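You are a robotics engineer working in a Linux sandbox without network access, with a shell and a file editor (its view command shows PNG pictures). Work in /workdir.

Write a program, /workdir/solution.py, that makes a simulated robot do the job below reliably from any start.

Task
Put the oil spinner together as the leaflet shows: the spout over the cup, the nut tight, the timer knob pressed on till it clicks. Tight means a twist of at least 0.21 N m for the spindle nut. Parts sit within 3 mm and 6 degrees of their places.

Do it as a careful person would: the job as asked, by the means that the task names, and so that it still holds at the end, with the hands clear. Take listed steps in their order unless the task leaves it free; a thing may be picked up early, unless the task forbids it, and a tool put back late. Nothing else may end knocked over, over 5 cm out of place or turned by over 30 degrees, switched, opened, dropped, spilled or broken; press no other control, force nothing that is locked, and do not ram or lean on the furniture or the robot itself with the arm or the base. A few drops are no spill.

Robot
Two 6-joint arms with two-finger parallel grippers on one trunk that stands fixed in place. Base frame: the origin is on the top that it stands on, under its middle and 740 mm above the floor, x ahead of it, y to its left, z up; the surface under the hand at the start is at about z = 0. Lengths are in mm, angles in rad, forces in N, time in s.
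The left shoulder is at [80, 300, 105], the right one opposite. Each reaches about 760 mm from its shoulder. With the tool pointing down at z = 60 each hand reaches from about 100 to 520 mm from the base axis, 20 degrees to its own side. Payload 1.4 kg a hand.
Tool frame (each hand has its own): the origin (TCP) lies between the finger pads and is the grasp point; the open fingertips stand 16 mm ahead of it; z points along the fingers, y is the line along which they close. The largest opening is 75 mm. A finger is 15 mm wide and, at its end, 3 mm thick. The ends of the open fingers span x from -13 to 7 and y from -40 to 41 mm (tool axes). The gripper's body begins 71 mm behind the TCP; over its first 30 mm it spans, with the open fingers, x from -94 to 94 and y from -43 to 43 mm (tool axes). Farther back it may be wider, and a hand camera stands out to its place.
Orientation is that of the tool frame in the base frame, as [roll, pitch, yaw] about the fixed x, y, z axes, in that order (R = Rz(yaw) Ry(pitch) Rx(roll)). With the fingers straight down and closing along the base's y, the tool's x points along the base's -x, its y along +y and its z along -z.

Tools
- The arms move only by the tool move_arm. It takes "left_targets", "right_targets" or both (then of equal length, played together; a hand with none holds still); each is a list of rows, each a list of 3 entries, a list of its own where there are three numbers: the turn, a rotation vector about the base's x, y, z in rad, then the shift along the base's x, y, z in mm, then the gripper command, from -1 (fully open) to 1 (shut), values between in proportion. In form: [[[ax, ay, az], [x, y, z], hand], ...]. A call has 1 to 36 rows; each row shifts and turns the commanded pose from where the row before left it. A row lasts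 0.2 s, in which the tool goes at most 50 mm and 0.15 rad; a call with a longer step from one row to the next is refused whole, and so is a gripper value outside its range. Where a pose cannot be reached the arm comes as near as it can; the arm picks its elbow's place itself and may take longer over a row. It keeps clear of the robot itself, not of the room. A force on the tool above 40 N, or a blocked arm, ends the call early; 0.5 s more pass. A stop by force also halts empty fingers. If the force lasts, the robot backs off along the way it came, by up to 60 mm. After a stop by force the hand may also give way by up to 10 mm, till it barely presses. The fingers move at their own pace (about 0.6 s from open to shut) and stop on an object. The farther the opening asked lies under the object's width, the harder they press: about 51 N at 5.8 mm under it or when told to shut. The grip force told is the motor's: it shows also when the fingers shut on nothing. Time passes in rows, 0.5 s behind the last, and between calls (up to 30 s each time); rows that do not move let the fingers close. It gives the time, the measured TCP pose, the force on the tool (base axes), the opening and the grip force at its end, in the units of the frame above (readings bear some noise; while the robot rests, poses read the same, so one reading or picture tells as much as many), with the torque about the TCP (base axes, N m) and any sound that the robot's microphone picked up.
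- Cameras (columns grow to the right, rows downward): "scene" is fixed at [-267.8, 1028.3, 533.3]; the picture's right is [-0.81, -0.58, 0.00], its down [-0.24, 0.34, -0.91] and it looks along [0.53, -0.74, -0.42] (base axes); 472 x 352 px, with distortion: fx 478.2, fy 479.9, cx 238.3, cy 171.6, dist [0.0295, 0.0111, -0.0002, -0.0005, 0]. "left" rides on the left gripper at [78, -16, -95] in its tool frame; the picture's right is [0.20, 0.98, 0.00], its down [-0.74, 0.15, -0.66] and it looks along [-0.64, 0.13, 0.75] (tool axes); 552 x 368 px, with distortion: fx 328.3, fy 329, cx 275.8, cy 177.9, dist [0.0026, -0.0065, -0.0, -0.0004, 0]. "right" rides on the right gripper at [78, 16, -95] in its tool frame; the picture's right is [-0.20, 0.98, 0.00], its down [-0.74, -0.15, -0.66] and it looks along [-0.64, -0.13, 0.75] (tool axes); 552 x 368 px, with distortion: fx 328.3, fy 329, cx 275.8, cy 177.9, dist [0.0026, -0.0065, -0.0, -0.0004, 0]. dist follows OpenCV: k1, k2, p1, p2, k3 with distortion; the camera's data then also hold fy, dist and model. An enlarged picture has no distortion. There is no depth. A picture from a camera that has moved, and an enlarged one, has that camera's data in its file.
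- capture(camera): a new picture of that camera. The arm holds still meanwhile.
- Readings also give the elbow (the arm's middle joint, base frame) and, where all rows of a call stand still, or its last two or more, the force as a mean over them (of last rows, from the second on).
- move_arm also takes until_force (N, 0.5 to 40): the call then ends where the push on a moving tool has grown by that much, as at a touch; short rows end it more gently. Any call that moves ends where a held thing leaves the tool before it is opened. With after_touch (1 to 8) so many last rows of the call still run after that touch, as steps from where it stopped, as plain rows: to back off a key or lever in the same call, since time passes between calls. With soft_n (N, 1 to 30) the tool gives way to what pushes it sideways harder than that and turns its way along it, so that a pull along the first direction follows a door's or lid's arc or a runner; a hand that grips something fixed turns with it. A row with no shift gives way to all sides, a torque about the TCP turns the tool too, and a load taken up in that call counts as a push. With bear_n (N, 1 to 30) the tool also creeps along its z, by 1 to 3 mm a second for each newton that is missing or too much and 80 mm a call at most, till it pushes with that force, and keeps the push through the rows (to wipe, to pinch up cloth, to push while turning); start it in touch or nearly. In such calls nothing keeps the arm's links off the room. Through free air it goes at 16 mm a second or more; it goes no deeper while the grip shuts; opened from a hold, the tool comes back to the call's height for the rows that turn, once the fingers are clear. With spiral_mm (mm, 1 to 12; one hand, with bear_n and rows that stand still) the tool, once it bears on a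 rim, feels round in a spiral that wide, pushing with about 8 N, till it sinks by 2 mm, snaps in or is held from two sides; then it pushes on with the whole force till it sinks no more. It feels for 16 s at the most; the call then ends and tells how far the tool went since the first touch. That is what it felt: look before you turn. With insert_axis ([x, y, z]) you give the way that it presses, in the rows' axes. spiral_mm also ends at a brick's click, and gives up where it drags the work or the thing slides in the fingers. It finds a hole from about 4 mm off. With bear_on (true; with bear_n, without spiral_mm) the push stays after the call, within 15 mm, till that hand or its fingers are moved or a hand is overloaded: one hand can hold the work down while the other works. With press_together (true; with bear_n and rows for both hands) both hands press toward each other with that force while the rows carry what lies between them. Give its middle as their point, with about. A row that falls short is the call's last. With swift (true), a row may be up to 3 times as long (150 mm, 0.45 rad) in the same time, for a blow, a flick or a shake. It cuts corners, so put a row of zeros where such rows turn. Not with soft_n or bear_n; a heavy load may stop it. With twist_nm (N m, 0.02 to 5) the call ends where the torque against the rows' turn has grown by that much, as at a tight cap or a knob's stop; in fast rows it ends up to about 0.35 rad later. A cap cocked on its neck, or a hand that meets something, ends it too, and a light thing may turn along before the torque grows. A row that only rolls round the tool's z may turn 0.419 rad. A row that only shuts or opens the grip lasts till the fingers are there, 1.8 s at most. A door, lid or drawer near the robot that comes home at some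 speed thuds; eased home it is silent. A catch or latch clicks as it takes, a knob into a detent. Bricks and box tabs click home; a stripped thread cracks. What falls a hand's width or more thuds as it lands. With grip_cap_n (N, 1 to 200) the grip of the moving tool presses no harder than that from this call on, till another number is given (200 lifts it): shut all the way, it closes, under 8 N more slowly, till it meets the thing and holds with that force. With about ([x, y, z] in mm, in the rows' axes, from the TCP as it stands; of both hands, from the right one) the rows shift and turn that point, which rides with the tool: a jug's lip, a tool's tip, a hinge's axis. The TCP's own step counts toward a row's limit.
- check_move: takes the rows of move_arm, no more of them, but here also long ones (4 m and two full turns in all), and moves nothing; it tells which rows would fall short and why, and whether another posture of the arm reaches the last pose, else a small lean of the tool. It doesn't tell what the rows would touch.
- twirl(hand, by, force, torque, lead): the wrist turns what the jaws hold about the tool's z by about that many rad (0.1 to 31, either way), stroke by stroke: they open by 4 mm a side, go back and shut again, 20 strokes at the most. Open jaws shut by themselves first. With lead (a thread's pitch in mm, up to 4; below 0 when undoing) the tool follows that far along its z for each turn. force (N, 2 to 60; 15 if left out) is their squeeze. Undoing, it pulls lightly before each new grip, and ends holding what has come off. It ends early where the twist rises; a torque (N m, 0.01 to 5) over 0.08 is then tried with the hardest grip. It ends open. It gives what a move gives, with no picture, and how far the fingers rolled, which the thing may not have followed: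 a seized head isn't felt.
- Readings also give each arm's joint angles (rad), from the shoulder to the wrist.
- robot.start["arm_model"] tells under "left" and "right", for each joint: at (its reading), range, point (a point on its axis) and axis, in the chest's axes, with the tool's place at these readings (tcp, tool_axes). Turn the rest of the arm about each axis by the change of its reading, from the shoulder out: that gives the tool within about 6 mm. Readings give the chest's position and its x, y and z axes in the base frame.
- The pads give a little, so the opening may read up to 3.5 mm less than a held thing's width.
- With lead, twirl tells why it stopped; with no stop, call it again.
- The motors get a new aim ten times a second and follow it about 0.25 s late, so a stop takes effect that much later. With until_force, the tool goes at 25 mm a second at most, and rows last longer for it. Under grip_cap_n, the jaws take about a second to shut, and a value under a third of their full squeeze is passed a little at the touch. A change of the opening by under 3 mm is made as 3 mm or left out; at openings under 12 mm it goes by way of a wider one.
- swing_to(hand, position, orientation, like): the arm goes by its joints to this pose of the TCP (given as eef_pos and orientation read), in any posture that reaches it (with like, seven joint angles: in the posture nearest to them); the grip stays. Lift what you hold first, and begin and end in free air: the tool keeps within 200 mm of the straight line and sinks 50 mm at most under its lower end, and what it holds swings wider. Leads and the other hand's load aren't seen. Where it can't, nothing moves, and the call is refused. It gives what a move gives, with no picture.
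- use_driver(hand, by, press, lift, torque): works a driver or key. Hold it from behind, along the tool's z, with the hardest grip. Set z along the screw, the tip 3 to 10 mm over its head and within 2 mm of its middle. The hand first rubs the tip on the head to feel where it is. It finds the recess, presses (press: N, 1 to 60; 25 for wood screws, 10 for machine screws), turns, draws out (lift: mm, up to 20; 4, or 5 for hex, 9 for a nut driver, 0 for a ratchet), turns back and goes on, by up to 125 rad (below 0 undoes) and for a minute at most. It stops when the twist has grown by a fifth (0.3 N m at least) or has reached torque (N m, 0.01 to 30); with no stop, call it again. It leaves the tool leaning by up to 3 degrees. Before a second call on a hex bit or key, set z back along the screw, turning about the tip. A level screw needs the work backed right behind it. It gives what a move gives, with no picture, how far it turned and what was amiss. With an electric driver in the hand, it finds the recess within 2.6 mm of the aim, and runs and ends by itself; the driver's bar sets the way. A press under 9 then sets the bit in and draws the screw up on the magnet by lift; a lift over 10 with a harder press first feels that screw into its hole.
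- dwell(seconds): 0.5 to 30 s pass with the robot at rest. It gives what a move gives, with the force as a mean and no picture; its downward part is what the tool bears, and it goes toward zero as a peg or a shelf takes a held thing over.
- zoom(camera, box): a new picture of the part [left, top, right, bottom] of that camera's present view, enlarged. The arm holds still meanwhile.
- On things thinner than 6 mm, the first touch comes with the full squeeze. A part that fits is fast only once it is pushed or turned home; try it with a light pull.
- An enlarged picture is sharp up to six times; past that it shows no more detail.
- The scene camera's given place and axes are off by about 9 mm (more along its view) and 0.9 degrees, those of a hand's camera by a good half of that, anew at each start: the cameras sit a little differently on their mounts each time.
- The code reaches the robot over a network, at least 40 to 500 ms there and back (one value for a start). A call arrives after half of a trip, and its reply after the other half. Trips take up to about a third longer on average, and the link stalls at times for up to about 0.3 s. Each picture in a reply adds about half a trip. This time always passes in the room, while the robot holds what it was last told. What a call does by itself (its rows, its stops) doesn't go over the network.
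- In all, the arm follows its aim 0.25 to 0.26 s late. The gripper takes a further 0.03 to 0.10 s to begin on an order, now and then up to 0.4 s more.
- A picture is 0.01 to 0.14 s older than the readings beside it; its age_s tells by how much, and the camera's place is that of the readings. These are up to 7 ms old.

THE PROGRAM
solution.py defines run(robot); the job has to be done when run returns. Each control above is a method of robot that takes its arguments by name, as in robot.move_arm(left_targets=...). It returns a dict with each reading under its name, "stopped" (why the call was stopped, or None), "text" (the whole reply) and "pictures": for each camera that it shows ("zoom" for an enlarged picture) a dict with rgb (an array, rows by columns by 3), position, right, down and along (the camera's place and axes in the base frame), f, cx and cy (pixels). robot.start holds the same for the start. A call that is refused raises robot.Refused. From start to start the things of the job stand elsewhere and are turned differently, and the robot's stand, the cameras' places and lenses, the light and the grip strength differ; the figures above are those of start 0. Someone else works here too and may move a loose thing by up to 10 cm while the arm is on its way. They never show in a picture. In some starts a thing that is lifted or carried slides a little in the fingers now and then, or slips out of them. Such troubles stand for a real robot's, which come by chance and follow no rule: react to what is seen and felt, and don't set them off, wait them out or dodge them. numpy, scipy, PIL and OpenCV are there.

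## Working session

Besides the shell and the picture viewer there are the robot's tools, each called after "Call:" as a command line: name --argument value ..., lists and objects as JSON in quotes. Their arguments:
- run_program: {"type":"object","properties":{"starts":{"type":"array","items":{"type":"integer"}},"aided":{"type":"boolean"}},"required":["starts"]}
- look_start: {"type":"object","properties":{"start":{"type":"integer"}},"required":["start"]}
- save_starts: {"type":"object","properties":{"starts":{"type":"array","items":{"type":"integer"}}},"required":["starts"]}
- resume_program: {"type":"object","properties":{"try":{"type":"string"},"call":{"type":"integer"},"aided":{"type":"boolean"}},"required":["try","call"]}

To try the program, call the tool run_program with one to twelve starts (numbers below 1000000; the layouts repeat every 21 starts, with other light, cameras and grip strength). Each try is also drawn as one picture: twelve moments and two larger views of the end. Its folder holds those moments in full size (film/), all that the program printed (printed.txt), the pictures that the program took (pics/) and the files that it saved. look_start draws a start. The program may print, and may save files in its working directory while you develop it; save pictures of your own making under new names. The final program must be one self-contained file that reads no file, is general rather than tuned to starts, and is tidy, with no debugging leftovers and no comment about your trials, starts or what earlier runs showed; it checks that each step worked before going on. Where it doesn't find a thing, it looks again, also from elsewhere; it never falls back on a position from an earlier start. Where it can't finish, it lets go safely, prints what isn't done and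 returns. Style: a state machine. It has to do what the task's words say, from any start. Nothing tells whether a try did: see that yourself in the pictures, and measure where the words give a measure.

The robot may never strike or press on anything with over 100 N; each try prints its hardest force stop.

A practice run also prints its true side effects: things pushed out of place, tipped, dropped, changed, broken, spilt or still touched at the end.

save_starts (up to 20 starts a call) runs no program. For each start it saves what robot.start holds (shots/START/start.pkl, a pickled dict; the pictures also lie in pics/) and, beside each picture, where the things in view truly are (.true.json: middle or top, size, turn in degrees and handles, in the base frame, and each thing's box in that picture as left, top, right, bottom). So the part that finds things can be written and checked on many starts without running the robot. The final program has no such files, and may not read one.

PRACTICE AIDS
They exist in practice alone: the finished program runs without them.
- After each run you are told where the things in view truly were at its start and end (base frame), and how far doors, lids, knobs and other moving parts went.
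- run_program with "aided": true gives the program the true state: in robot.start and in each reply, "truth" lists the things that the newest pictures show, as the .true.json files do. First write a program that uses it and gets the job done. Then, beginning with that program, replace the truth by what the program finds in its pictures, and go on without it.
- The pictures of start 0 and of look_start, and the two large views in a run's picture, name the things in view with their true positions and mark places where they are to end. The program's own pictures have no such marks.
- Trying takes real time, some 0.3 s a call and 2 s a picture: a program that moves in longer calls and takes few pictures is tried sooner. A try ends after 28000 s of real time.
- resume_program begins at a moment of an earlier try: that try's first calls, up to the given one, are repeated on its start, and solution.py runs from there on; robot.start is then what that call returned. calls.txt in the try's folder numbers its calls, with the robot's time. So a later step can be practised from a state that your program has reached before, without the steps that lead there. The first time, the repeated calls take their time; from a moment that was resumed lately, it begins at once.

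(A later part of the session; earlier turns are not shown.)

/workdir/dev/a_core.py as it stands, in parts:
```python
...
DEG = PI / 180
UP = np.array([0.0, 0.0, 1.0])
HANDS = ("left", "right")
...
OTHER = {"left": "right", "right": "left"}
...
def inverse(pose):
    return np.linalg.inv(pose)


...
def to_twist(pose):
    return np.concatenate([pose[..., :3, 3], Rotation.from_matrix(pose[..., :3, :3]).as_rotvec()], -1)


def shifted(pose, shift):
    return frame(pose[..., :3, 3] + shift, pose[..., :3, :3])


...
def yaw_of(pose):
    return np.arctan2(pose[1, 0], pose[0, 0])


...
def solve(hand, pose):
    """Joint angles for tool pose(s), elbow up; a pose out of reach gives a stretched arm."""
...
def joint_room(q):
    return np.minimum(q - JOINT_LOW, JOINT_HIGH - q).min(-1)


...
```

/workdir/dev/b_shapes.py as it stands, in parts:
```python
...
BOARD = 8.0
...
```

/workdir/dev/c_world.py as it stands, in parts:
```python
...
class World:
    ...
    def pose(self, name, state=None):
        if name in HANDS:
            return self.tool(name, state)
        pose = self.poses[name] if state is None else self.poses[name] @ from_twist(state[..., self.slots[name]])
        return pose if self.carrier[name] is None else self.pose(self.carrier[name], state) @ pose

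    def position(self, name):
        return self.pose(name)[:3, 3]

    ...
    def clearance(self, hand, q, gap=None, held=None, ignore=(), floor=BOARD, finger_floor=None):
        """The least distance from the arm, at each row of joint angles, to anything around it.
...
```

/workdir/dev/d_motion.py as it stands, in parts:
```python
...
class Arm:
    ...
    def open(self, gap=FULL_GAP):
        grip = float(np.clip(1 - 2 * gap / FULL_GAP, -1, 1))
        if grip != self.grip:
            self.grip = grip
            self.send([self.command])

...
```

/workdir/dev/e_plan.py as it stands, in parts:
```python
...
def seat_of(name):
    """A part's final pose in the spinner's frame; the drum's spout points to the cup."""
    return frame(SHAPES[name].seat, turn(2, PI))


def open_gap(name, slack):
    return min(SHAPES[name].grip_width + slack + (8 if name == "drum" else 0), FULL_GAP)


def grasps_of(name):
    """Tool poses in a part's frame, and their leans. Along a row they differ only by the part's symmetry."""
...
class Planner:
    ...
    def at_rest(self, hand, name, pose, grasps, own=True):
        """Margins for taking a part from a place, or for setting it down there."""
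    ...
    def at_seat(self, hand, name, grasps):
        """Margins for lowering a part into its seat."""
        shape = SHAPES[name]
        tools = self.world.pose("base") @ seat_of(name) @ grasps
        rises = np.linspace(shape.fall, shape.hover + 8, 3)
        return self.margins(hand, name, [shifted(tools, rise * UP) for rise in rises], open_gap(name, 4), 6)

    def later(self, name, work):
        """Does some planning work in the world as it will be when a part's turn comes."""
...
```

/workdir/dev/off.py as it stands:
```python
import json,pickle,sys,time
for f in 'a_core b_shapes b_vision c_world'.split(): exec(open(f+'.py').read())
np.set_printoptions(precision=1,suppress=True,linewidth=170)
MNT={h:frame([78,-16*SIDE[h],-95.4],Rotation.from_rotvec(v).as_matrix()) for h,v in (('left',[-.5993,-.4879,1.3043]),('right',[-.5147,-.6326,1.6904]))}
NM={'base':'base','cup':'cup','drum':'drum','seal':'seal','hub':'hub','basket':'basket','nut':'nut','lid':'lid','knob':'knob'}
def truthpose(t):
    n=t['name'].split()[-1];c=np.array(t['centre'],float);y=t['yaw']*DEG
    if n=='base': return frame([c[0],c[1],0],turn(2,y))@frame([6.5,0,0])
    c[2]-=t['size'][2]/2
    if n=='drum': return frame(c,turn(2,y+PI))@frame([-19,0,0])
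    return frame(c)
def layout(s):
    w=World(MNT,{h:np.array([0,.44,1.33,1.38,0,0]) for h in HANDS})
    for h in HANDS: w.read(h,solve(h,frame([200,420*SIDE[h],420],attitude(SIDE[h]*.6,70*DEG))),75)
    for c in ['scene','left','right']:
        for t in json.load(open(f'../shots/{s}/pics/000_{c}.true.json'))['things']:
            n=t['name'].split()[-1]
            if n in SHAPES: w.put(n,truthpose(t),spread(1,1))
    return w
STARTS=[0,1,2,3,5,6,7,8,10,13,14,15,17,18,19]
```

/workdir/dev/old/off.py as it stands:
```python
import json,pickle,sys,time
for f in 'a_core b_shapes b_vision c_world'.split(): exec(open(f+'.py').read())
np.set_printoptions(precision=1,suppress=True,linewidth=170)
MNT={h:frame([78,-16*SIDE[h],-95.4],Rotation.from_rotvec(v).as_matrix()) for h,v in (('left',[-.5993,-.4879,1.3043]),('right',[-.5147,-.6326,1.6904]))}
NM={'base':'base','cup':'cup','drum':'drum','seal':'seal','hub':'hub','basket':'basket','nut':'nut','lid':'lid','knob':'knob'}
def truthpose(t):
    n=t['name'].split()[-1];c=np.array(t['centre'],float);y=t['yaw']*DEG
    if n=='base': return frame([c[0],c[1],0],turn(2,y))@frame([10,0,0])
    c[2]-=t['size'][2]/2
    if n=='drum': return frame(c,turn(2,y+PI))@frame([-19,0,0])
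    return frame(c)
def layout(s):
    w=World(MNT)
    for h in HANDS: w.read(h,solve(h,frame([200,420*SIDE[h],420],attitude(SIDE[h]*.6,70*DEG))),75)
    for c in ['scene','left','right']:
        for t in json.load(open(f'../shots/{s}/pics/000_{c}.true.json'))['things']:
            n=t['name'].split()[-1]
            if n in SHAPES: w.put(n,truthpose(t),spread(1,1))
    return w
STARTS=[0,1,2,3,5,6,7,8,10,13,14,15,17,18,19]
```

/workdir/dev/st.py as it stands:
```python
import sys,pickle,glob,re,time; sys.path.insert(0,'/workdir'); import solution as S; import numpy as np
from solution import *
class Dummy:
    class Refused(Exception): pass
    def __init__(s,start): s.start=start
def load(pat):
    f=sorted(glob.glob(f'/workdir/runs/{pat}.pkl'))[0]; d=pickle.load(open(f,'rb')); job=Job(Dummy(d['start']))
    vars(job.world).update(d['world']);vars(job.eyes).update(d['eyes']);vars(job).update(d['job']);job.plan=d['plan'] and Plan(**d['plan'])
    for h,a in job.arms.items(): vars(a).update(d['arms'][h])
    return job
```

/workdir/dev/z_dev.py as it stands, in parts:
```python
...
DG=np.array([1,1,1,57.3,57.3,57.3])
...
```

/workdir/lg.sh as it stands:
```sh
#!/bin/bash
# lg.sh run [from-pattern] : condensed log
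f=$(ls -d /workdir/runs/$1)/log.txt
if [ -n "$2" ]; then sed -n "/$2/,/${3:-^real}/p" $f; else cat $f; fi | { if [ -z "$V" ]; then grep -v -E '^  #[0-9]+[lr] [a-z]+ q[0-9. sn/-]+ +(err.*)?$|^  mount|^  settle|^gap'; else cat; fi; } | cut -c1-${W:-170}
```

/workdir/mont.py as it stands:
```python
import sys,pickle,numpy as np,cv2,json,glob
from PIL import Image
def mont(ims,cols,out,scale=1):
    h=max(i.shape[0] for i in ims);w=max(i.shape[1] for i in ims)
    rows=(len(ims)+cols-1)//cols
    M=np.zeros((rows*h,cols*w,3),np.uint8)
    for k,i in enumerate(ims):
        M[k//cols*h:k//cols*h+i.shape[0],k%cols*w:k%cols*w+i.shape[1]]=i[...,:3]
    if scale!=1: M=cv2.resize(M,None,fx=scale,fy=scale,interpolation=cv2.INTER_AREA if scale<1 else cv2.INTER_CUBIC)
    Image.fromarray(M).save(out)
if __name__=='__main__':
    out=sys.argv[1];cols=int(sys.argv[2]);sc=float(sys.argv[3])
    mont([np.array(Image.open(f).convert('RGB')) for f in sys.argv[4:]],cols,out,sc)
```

```bash
cd /workdir; grep -h -i -E "twist|torque" runs/*/log.txt runs/*/printed.txt 2>/dev/null | cut -c1-260 | sort | uniq | head -8; ls runs/018_start10/st*; cat > /tmp/a.py <<'E'
import sys; sys.path.insert(0,'/workdir/dev')
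from st import *
np.set_printoptions(precision=2,suppress=True,linewidth=190)
for pat in ('018_start10/st0099*','018_start10/st0111*'):
    j=load(pat); w=j.world; p=j.plan
    print('base',w.position('base'),yaw_of(w.pose('base'))/DEG,'drum',w.position('drum'),yaw_of(w.pose('drum'))/DEG)
    g=p.grasp if w.carrier['drum'] is None else inverse(w.poses['drum'])
    print('grasp',g[:3,3],np.arctan2(g[1,3],g[0,3])/DEG, to_twist(inverse(p.grasp)@g)*DG)
    for rise in (0,72,153):
        t=shifted(w.pose('base')@seat_of('drum')@g,rise*UP); q=w.solve(p.hand,t); print(rise,q,joint_room(q),w.clearance(p.hand,q[None],open_gap('drum',4),None,['drum',OTHER[p.hand]],BOARD,-3))
j=load('018_start10/st0099*'); w=j.world
gr,le=grasps_of('drum')
for hand in HANDS:
    tk=j.planner.at_rest(hand,'drum',w.pose('drum'),gr).max(1); se=j.planner.later('drum',lambda:j.planner.at_seat(hand,'drum',gr).max(1))
    tk=tk.reshape(2,8,60);se=se.reshape(2,8,60)
    for s in range(2):
        for l in range(8):
            if se[s,l].max()>2: print(hand[0],s,40+5*l,''.join('.' if v<=2 else str(min(9,int(v/2.4))) for v in se[s,l]),' ',''.join('.' if v<=2 else str(min(9,int(v/2.4))) for v in tk[s,l]))
E
OMP_NUM_THREADS=1 python3 /tmp/a.py
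```

```text
    pose = self.poses[name] if state is None else self.poses[name] @ from_twist(state[..., self.slots[name]])
dict_keys(['stopped', 'text', 'time', 'left_eef_pos', 'left_orientation', 'left_contact_force', 'left_ft_torque', 'left_finger_gap', 'left_gripper_force', 'left_joint angles', 'left_elbow', 'right_eef_pos', 'right_orientation', 'right_contact_force', 'right_ft
left_ft_torque: [-0.02, 0.01, -0.02]
left_ft_torque: [0.02, -0.02, -0.01]
right_ft_torque: [0.0, -0.03, 0.01]
right_ft_torque: [0.02, -0.04, 0.07]
runs/018_start10/st0065_choose.pkl
runs/018_start10/st0068_fetch.pkl
runs/018_start10/st0078_carry.pkl
runs/018_start10/st0085_enter.pkl
runs/018_start10/st0091_lower.pkl
runs/018_start10/st0094_check.pkl
runs/018_start10/st0096_choose.pkl
runs/018_start10/st0099_fetch.pkl
runs/018_start10/st0111_carry.pkl
runs/018_start10/st0111_recover.pkl
runs/018_start10/st0112_set_down.pkl
runs/018_start10/st0122_choose.pkl
runs/018_start10/st0125_fetch.pkl
runs/018_start10/st0138_recover.pkl
runs/018_start10/st0142_choose.pkl
runs/018_start10/st0149_fetch.pkl
runs/018_start10/st0163_carry.pkl
runs/018_start10/st0163_recover.pkl
runs/018_start10/st0164_set_down.pkl
runs/018_start10/st0173_choose.pkl
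runs/018_start10/st0176_fetch.pkl
runs/018_start10/st0190_carry.pkl
runs/018_start10/st0190_recover.pkl
runs/018_start10/st0191_set_down.pkl
runs/018_start10/st0200_choose.pkl
runs/018_start10/st0203_fetch.pkl
runs/018_start10/st0216_carry.pkl
runs/018_start10/st0216_finish.pkl
runs/018_start10/st0216_recover.pkl
runs/018_start10/st0216_set_down.pkl
base [ 297.92 -137.36   -0.02] 13.318099104796623 drum [479.17 245.93   6.69] 175.6889218971345
grasp [-65.93 -58.   113.74] -138.66032779026327 [ 0.  0.  0.  0. -0.  0.]
0 [-1.04  0.07  1.68  0.36  0.35  0.27] 0.9994112942977594 [57.74]
72 [-1.04  0.13  1.32  0.66  0.35  0.27] 0.8747197820962879 [80.22]
153 [-1.04  0.39  0.59  1.14  0.35  0.27] 0.16778427655311873 [165.55]
base [ 297.67 -137.28   -0.02] 13.345660424337586 drum [480.7  248.44  48.11] 172.8834633701053
grasp [-64.64 -56.37 113.51] -138.9102213269455 [-0.06 -2.03  0.47 -2.17  1.12 -1.47]
0 [-1.06  0.1   1.63  0.42  0.4   0.31] 0.9513819157090089 [53.75]
72 [-1.06  0.17  1.26  0.72  0.4   0.31] 0.8151830182753911 [78.68]
153 [-1.06  0.55  0.28  1.32  0.4   0.31] -0.1374750701385799 [157.9]
l 0 55 ...........................5664.............................   ................................2555555555555555555555552...
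l 0 60 ........................0999999998..........................   .................................111111111111111111111111...
l 0 65 .......................3999999999999........................   ............................................................
l 0 70 .......................999999999999996......................   ............................................................
l 0 75 ......................48999999999999999.....................   ............................................................
l 1 55 ....26651...................................................   ...555555555555555555555555.................................
l 1 60 .6999999995.................................................   ...111111111111111111111111.................................
l 1 65 999999999998...............................................7   ............................................................
l 1 70 9999999999992............................................099   ............................................................
l 1 75 9999999999973...........................................7999   ............................................................
r 0 45 ............................................2344431.........   ............................................................
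r 0 50 ...........................................4789999753.......   ............................................................
r 0 55 ..........................................4999999999962.....   ............................................................
r 0 60 .........................................299999999999983....   ................................................11111.......
r 0 65 .........................................5999999999999992...   ............................................................
r 0 70 .........................................8999999999999998...   ............................................................
r 0 75 .........................................69999999999999853..   ............................................................
r 1 45 .................1344432....................................   ............................................................
r 1 50 ...............35799998740..................................   ............................................................
r 1 55 .............2699999999994..................................   ............................................................
r 1 60 ............389999999999992.................................   ..........................111111............................
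r 1 65 ...........2999999999999995.................................   ............................................................
r 1 70 ...........8999999999999999.................................   ............................................................
r 1 75 ..........24799999999999997.................................   ............................................................
```

```bash
cd /workdir; V=1 W=150 ./lg.sh 018_start1 "== fetch drum #134" "== check drum" | grep -v -E "^  settle|^gap|^  mount|(l|r) (base|cup|knob) q" | head -120
```

```text
== fetch drum #134 t289 left lean 50 m22 rest None
  #137l drum q0.82 s10 n88 7/9/10  err [-0.4 -1.1 -0.6] tilt 0.4/0 yaw -0.0
  #139l drum q0.79 s1 n53 8/8/10  err [-0.5 -1.1 -0.6] tilt 0.4/0 yaw -0.0
  #141l drum q0.91 s6 n30 9/-/9  err [-0.6 -1.  -0.6] tilt 0.4/0 yaw -0.0
  #145l drum q0.99 s0 n24 10/-/10  err [ 5.4  0.  -0.3] tilt 1.4/1 yaw -5.0
== carry drum #145 t306
  #147l drum q0.72 s4 n43 7/-/6  err [10.  -0.8 -0.3] tilt 2.2/5 yaw -7.6
  #149l drum q0.79 s2 n24 9/-/6  err [11.  -1.1  0.2] tilt 2.5/5 yaw -9.3
  #150r drum q0.82 s6 n40 5/-/8  err [ 0.2 -1.1  0.1] tilt 5.3/5 yaw -5.5
  #152l drum q0.83 s2 n50 9/8/7  err [ 1.   1.5 -0.4] tilt 0.5/1 yaw -4.6
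  #153r drum q0.77 s12 n47 7/-/8  err [-0.8 -0.5 -0.7] tilt 0.8/1 yaw -6.3
doubt [0.9 0.6 0.4 0.2 0.2 3.3]
align [ 3.5 -2.2  0.2 -0.4 -0.6 -1.6] 0.4 ['base', 'drum']
  #156l drum q0.82 s0 n52 9/8/8  err [-1.1 -1.6 -1.3] tilt 0.3/1 yaw -6.1
  #157r drum q0.78 s4 n48 7/-/8  err [-0.1 -2.  -0.5] tilt 0.1/1 yaw -6.0
doubt [0.8 0.5 0.4 0.1 0.2 2.5]
align [-1.   0.6  0.5  0.1  0.1  0.8] 0.3 ['base', 'drum']
  #159l drum q0.81 s1 n49 8/8/8  err [-1.3 -0.2  0.2] tilt 0.6/1 yaw -5.6
  #160r drum q0.76 s7 n89 7/8/8  err [-1.3 -0.2 -3.3] tilt 1.4/1 yaw -5.0
  #161r drum q0.73 s0 n112 7/8/9  err [-1.2 -0.2 -3.3] tilt 1.4/1 yaw -4.8
  #167r drum q0.85 s1 n43 9/-/7  err [-0.5  1.1 -2. ] tilt 1.0/1 yaw -5.1
  #167r spout q0.63 s1 n19 6 err [-0.5  1.  -2. ] tilt 0.9/1 yaw -7.3
  #171l drum q0.84 s3 n65 8/9/7  err [ 5.4 -1.2 -2.2] tilt 4.2/4 yaw -11.0
  #172r drum q0.90 s8 n43 -/-/9  err [-0.9  0.1  1.3] tilt 4.6/4 yaw -8.1
== enter drum #172 t363
  #175l drum q0.84 s1 n65 8/8/8  err [-1.5  0.7 -0.4] tilt 0.2/1 yaw -8.4
  #176r drum q0.88 s1 n41 0/-/9  err [-1.6  0.4  0. ] tilt 0.0/1 yaw -8.3
doubt [0.6 0.5 0.4 0.1 0.2 1.6]
align [-0.3  0.   0.   0.1  0.1 -0.5] 1.8 ['base', 'drum']
  #178l drum q0.83 s1 n65 8/9/8  err [-1.6  0.1 -0.2] tilt 0.1/1 yaw -8.7
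  #179r drum q0.73 s16 n39 -/-/7  err [-1.4 -0.6 -0.8] tilt 0.2/1 yaw -10.1
  #181l drum q0.84 s1 n66 8/9/7  err [-0.9  1.  -1. ] tilt 0.5/1 yaw -10.2
  #182r drum q0.76 s3 n37 -/-/8  err [-1.2  0.5 -1. ] tilt 0.6/0 yaw -9.6
doubt [0.5 0.3 0.3 0.1 0.2 1.3]
align [ 1.1 -0.6 -1.  -0.  -0.5  0.3] 1.4 ['base', 'drum']
descend -3 [ 1.5  2.5 11.9  1.8 -1.3  0.7] F[-1.4 -3.5  3.3] T[45. 31. 39.]
  #184l drum q0.75 s6 n67 8/8/6  err [ 0.9 -1.1 -2.8] tilt 2.1/1 yaw -8.5
  #185r drum q0.68 s7 n53 6/-/7  err [-0.8 -0.1 -2.6] tilt 1.5/1 yaw -8.5
entered [ 0.1  0.4 -3.6  1.4 -0.7  1.4]
  #189l drum q0.78 s2 n66 7/9/8  err [-2.1  0.2 -1.7] tilt 0.3/1 yaw -8.7
  #190r drum q0.73 s4 n37 -/-/7  err [-1.9 -1.  -1.4] tilt 0.3/1 yaw -8.4
doubt [0.6 0.3 0.3 0.1 0.2 1.1]
align [ 2.3 -0.2  0.6  0.3 -0.1  0.5] 1.2 ['base', 'drum']
  #192l drum q0.78 s1 n66 7/9/9  err [-2.  -0.9 -1.2] tilt 0.4/1 yaw -8.0
  #193r drum q0.95 s3 n36 -/-/9  err [-1.8 -1.1 -0.9] tilt 0.4/1 yaw -8.1
  #196l drum q0.78 s1 n65 7/9/8  err [-1.4  0.2 -1.7] tilt 0.4/2 yaw -7.5
  #197r drum q0.94 s1 n37 -/-/9  err [-1.4 -0.2 -1.5] tilt 0.3/2 yaw -8.0
doubt [0.5 0.3 0.2 0.1 0.1 1. ]
align [ 1.  -0.3 -0.5  0.1  0.4 -0.1] 1.1 ['base', 'drum']
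descend -3 [ 2.4  2.2 11.5  1.8 -0.4 -0.2] F[-1.5 -3.   4.9] T[52. 32. 27.]
  #199l drum q0.77 s5 n66 7/8/7  err [-1.  -1.1 -4. ] tilt 1.7/2 yaw -7.5
  #200r drum q0.84 s9 n40 8/-/8  err [-1.6 -0.7 -3.8] tilt 1.5/2 yaw -7.5
entered [ 1.   1.2 -3.8  1.6  0.   0.4]
  #204l drum q0.70 s2 n67 6/8/8  err [-1.4  0.6 -2.5] tilt 0.2/2 yaw -7.6
  #205r drum q0.90 s3 n37 -/-/9  err [-1.7 -0.1 -2.4] tilt 0.4/2 yaw -7.6
doubt [0.6 0.3 0.2 0.1 0.1 0.9]
align [ 0.8 -1.  -0.4  0.1 -0.3  0.3] 1.1 ['base', 'drum']
  #207l drum q0.71 s2 n66 6/8/6  err [-1.7 -0.2 -2.3] tilt 0.4/2 yaw -7.4
  #208r drum q0.87 s2 n30 -/-/9  err [-2.1  0.3 -2.4] tilt 0.3/2 yaw -7.1
  #210l drum q0.70 s2 n66 6/8/6  err [-2.  -0.1 -2.1] tilt 0.1/2 yaw -6.7
  #211r drum q0.88 s1 n31 -/-/9  err [-2.2  0.2 -2.1] tilt 0.0/2 yaw -6.6
doubt [0.4 0.3 0.2 0.1 0.1 0.9]
align [ 0.  -0.8 -0.1  0.   0.1  0.3] 1.0 ['base', 'drum']
descend -3 [ 1.6  2.5 11.4  1.9 -1.1  2.2] F[-2.  -3.4  5. ] T[56. 34. 28.]
  #213l drum q0.61 s0 n66 5/8/5  err [-0.6 -0.7 -3.5] tilt 2.3/1 yaw -6.6
  #214r drum q0.85 s3 n31 -/-/9  err [-1.7 -0.7 -3.4] tilt 2.0/1 yaw -6.9
entered [ 2.   1.8 -3.3  1.8 -0.9  2.1]
  #218l drum q0.83 s0 n67 9/8/6  err [-1.1  1.1 -1.2] tilt 2.3/2 yaw -6.5
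  #219r drum q0.88 s3 n29 -/-/9  err [-2.5  2.  -0.2] tilt 2.1/2 yaw -7.4
doubt [0.7 0.5 0.3 0.1 0.2 2.5]
align [-3.5 -3.2  2.9 -1.2  1.8 -1.5] 2.8 ['base', 'drum']
  #221l drum q0.86 s1 n67 8/9/8  err [-2.3  1.6 -0.4] tilt 2.1/2 yaw -6.2
  #222r drum q0.90 s5 n32 -/-/9  err [-1.9  1.  -0.6] tilt 2.0/2 yaw -6.5
  #227l drum q0.85 s0 n66 8/9/8  err [-0.7  1.   1.6] tilt 0.4/0 yaw -7.1
  #228r drum q0.90 s3 n34 -/-/9  err [-1.   0.6  0.7] tilt 0.5/0 yaw -7.3
doubt [0.4 0.3 0.2 0.1 0.1 1.4]
align [-0.6 -0.3 -1.3 -0.1  0.6 -0.3] 1.6 ['base', 'drum']
descend -3 [ 1.6  1.5 12.4  1.5 -0.3 -2.5] F[-2.3 -3.9  4.6] T[61. 34. 30.]
  #230l drum q0.73 s4 n66 7/8/8  err [ 0.1 -1.5 -2.2] tilt 1.6/1 yaw -7.1
  #231r drum q0.93 s12 n38 -/-/9  err [-0.8 -0.9 -1.7] tilt 1.6/1 yaw -7.2
entered [ 0.9  1.  -1.7  1.6 -0.3 -2.1]
  #235l drum q0.76 s4 n66 7/8/9  err [-0.8 -0.7 -0.6] tilt 0.1/1 yaw -7.7
  #236r drum q0.88 s2 n34 -/-/9  err [-1.1 -0.4 -1. ] tilt 0.1/1 yaw -8.0
doubt [0.4 0.3 0.2 0.1 0.1 1.2]
align [-1.  -0.6 -1.1  0.   0.1 -0.9] 1.3 ['base', 'drum']
  #238l drum q0.79 s2 n67 7/9/9  err [-1.2 -0.6 -0.8] tilt 0.1/1 yaw -8.1
  #239r drum q0.79 s3 n37 -/-/8  err [-1.3 -0.6 -0.8] tilt 0.2/1 yaw -8.5
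  #241l drum q0.77 s2 n67 7/9/9  err [-1.4  0.7 -0.6] tilt 0.5/1 yaw -8.2
  #242r drum q0.79 s2 n37 -/-/8  err [-1.6  0.2 -0.6] tilt 0.6/1 yaw -8.2
doubt [0.3 0.2 0.2 0.1 0.1 1.1]
align [-0.2 -1.  -0.7 -0.2 -0.4 -0. ] 1.2 ['base', 'drum']
descend -3 [ 1.6  1.  11.4  1.2 -1.4  3.3] F[-2.  -3.8  3.8] T[57. 37. 47.]
  #244l drum q0.71 s1 n67 6/8/5  err [-0.1 -1.  -2.5] tilt 2.0/1 yaw -7.6
  #245r drum q0.75 s5 n41 -/-/7  err [-0.7 -0.9 -2.2] tilt 1.8/0 yaw -7.9
entered [ 1.7  0.5 -3.2  1.2 -1.3  3.2]
  #248l drum q0.63 s2 n67 5/7/7  err [-1.   0.8 -0.3] tilt 0.2/1 yaw -7.9
  #249r drum q0.77 s4 n37 -/-/8  err [-2.2  0.6 -1. ] tilt 0.5/1 yaw -7.6
doubt [0.3 0.3 0.2 0.1 0.1 1. ]
align [-0.  -0.7 -1.  -0.4 -0.1  0.4] 1.1 ['base', 'drum']
  #251l drum q0.62 s2 n67 5/7/7  err [-1.5  0.9 -1.4] tilt 0.5/1 yaw -7.7
  #252r drum q0.66 s6 n40 -/-/7  err [-1.5  0.6 -1.3] tilt 0.6/1 yaw -7.8
  #254l drum q0.67 s2 n67 5/8/8  err [-1.3 -0.1 -0.9] tilt 0.1/1 yaw -8.5
  #255r drum q0.66 s3 n40 -/-/7  err [-1.2 -0.1 -0.9] tilt 0.1/1 yaw -8.5
doubt [0.4 0.3 0.2 0.1 0.1 1. ]
align [-0.6  0.3  1.1 -0.1  0.1 -0.5] 1.1 ['base', 'drum']
descend -3 [ 2.1  1.7 12.7  1.5 -1.2 -3.8] F[-3.3 -3.9  5.5] T[61. 38. 40.]
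  #257l drum q0.67 s1 n67 7/7/6  err [-0.5 -1.3 -2.3] tilt 2.0/1 yaw -7.8
  #258r drum q0.72 s4 n57 8/-/7  err [-1.4 -1.2 -4.4] tilt 1.6/1 yaw -7.9
entered [ 1.9  0.1 -4.4  1.1 -1.1 -3.9]
  #262l drum q0.67 s1 n67 6/8/8  err [-2.  -1.5 -3.1] tilt 0.4/1 yaw -7.8
  #263r drum q0.60 s2 n39 -/-/6  err [-1.7 -1.2 -3.7] tilt 0.3/1 yaw -7.9
doubt [0.7 0.4 0.3 0.1 0.2 0.9]
align [-1.6  0.  -0.7 -0.2 -0.1  0.1] 1.1 ['base', 'drum']
  #264l drum q0.67 s1 n67 5/8/8  err [-1.9 -1.1 -3.7] tilt 0.3/1 yaw -7.8
  #265r drum q0.62 s1 n39 -/-/6  err [-1.8 -1.  -3.7] tilt 0.3/1 yaw -7.8
  #269l drum q0.63 s1 n68 5/7/6  err [-1.1  0.5 -3. ] tilt 0.7/1 yaw -8.3
  #270r drum q0.64 s2 n39 -/-/6  err [-1.5  0.3 -3.4] tilt 0.8/1 yaw -8.3
doubt [0.5 0.3 0.3 0.1 0.2 0.9]
align [ 0.3 -0.9 -1.4 -0.6 -0.2 -0.3] 1.0 ['base', 'drum']
descend -3 [ 0.1  0.7  1.2 -0.1 -0.5  3.8] F[ 1.3 -1.5 -1.9] T[-29.  14.   2.]
```

```bash
cd /workdir/runs/018_start1; ls o16*.jpg o17[0-9]*.jpg o28*.jpg | tr '\n' ' '; python3 ../../mont.py /workdir/m1.png 3 0.9 o141l.jpg o147l.jpg o161r.jpg o164r.jpg o167r.jpg o175l.jpg; grep -n -A14 "== check drum" log.txt | cut -c1-150 | head -24
```

```text
o160r.jpg o161r.jpg o164r.jpg o167r.jpg o171l.jpg o172r.jpg o175l.jpg o176r.jpg o178l.jpg o179r.jpg o280r.jpg o283l.jpg o287l.jpg 402:== check drum #275 t470
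403-  #277l base q0.53 s3 n46 4/8/-/-/-/-/3/1  err [-1.2 -0.1  0. ] tilt 0.1/0 yaw 0.0
404-  #277l drum q0.73 s1 n130 6/9/7  err [-1.8 -1.  -2.7] tilt 1.0/0 yaw -12.0
405-  #277l cup q0.66 s6 n48 6/7  err [-0.7 -0.9 -1. ] tilt 0.9/0
406-  #277l knob q0.69 s7 n17 9/4  err [-1.5 -0.9 -3.8] tilt 1.7/0
407-  #277l spout q0.69 s1 n29 7 err [-1.3 -0.7 -3.7] tilt 0.9/0 yaw -0.9
408-CHECK drum {'drum', 'knob', 'lid', 'cup', 'base', 'spout'} [-0.2  0.6 -3.7  0.6 -0.8 11.1]
409-  #280r base q0.71 s1 n107 7/-/8/9/-/-/4/4  err [-1.1 -0.1  0. ] tilt 0.1/0 yaw 0.0
410-  #280r drum q0.72 s7 n182 7/8/7  err [-1.5 -0.2 -3.1] tilt 0.7/0 yaw -0.7
411-  #280r cup q0.77 s2 n68 7/9  err [-0.7 -0.4 -1.4] tilt 0.6/0
412-  #280r spout q0.67 s0 n22 7 err [-1.6 -0.2 -2.9] tilt 0.7/0 yaw -0.7
413-CHECK drum {'knob', 'lid', 'base', 'drum', 'cup', 'spout'} [ 0.1  0.7 -2.9  0.3 -0.6 11.3]
414-  #283l drum q0.79 s3 n66 7/9/7  err [-1.4 -0.2 -3. ] tilt 0.7/0 yaw -0.6
415-  #283l cup q0.76 s5 n86 6/9  err [-0.7 -0.2 -1.5] tilt 0.6/0
416-  #283l spout q0.72 s1 n24 7 err [-1.2 -0.2 -2.9] tilt 0.7/0 yaw -0.4
--
486:== check drum #331 t576
487-  #333l base q0.50 s2 n42 4/9/-/-/-/2/0/4  err [-0.9  0.4  0. ] tilt 0.2/0 yaw -0.0
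488-  #333l drum q0.70 s1 n117 6/9/6  err [ 0.  -0.5 -3.6] tilt 1.8/0 yaw -0.1
489-  #333l cup q0.82 s4 n71 7/9  err [-0.   0.5 -1.6] tilt 0.6/0
490-  #333l knob q0.75 s6 n34 8/6  err [-1.4 -0.5 -3.7] tilt 1.7/0
491-  #333l spout q0.69 s1 n33 7 err [-0.  -0.4 -3.1] tilt 1.7/0 yaw 0.0
492-CHECK drum {'drum', 'knob', 'lid', 'cup', 'base', 'spout'} [-0.2  0.2 -3.1  1.4 -1.   0. ]
493-== choose drum #333 t579
```

View /workdir/m1.png

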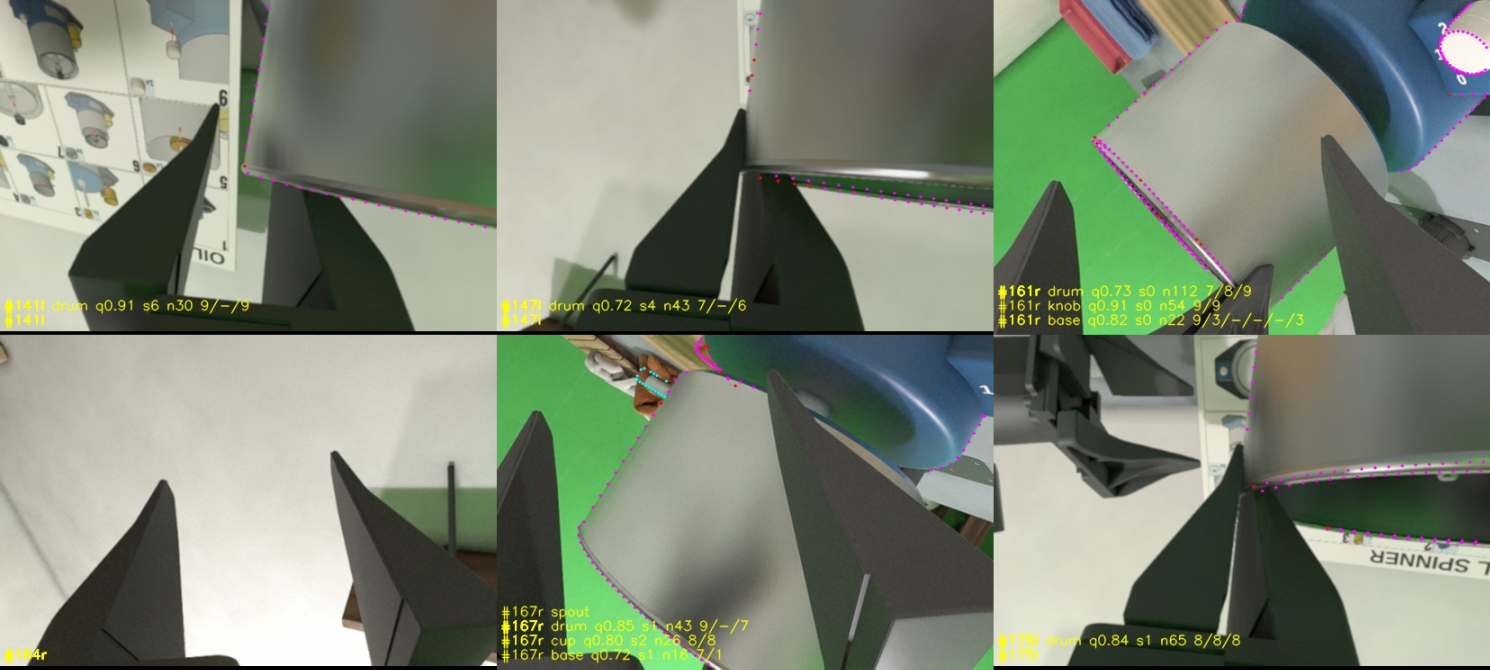

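```bash
cd /workdir; cat dev/t5.py; ls shots | tr '\n' ' '; python3 - <<'E'
import json,glob
for s in range(21):
    th={}
    for f in glob.glob(f'/workdir/shots/{s}/pics/*.true.json'):
        d=json.load(open(f)); 
        for t in (d if isinstance(d,list) else d.get('things',d.get('truth',[]))): th[t['name'].split()[-1]]=t
    print(s,' '.join(f"{n}({th[n]['centre'][0]:.0f},{th[n]['centre'][1]:.0f}"+(f",{th[n]['yaw']:.0f})" if n in('base','drum') else ')') for n in ('base','drum','cup','seal','hub','basket','nut','lid','knob') if n in th))
E
```

```text
from off import *
exec(open('e_plan.py').read())
for s in STARTS[int(sys.argv[1])::2]:
    w=layout(s);P=Planner(w);out=f'{s} {round(yaw_of(w.pose("base"))/DEG)}:';t=time.time()
    for name in sys.argv[2].split(','):
        if name not in w.poses: out+=f' {name}?';continue
        p=P.plan(name)
        if p is None: out+=f' {name} NONE;'
        else:
            al=np.arctan2(p.grasp[2,0]*-1,-p.grasp[2,2])/DEG
            out+=f' {name} {p.hand[0]}{al:.0f} m{p.margin:.0f}'+('' if p.rest is None else f' via{p.rest[:3,3].round().astype(int)}')+';'
        if name!='knob': w.put(name,w.pose('base')@seat_of(name),np.zeros(6),'base')
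    print(out,f'{time.time()-t:.0f}s',flush=True)
0 1 10 13 14 15 17 18 19 2 3 5 6 7 8 0 base(305,169,4) drum(441,545,77) cup(283,607) seal(236,507) hub(166,448) basket(278,-90) nut(110,-65) lid(518,-175) knob(82,470)
1 base(342,192,-93) drum(441,537,-88) cup(244,618) seal(227,411) hub(52,568) basket(145,-80) nut(232,-254) lid(483,-229) knob(62,455)
2 base(291,181,-169) drum(440,489,-90) cup(239,607) hub(254,492) basket(233,-137) nut(208,-273) lid(492,-259) knob(170,481)
3 base(291,-102,160) drum(439,193,-87) cup(280,314) seal(135,212) hub(240,158) basket(218,-547) nut(127,-366) lid(516,-547) knob(89,76)
4 
5 base(355,68,-10) drum(430,371,-92) cup(274,473) seal(288,297) hub(189,462) basket(238,-295) nut(163,-143) lid(486,-357) knob(207,382)
6 base(394,172,-92) drum(459,544,70) cup(263,608) seal(144,391) hub(295,490) basket(278,-90) nut(206,-253) lid(535,-214) knob(189,480)
7 base(244,56,-163) drum(429,448,86) cup(244,496) hub(218,350) basket(218,-196) nut(197,-346) lid(464,-259) knob(194,425)
8 base(370,180,-90) drum(437,496,-89) cup(217,600) seal(213,376) hub(98,444) basket(195,-94) nut(193,-219) lid(489,-181) knob(217,487)
9 
10 base(292,-139,13) drum(461,244,-4) cup(207,322) seal(73,156) hub(295,190) basket(198,-574) nut(163,-411) lid(438,-480) knob(308,128)
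11 
12 
13 base(357,-27,-86) drum(429,349,92) seal(233,195) hub(126,200) basket(236,-336) nut(200,-459) lid(486,-426) knob(281,357)
14 base(337,-125,-4) drum(438,186,-89) cup(231,276) hub(116,142) basket(182,-421) nut(110,-566) lid(372,-387) knob(299,172)
15 base(322,124,0) drum(484,403,175) cup(322,508) seal(309,280) hub(142,451) basket(205,-183) nut(195,-330) lid(520,-335) knob(224,375)
16 
17 base(246,-15,159) drum(471,299,-175) cup(277,385) seal(217,289) hub(288,289) basket(232,-324) nut(205,-479) lid(536,-364) knob(212,368)
18 base(337,-43,172) drum(440,289,-90) seal(205,309) hub(205,167) basket(262,-272) lid(435,-361) knob(135,205)
19 base(338,182,-96) drum(440,489,-90) cup(235,628) seal(292,390) hub(211,500) basket(195,-90) nut(205,-236) lid(533,-218) knob(301,460)
20 
```

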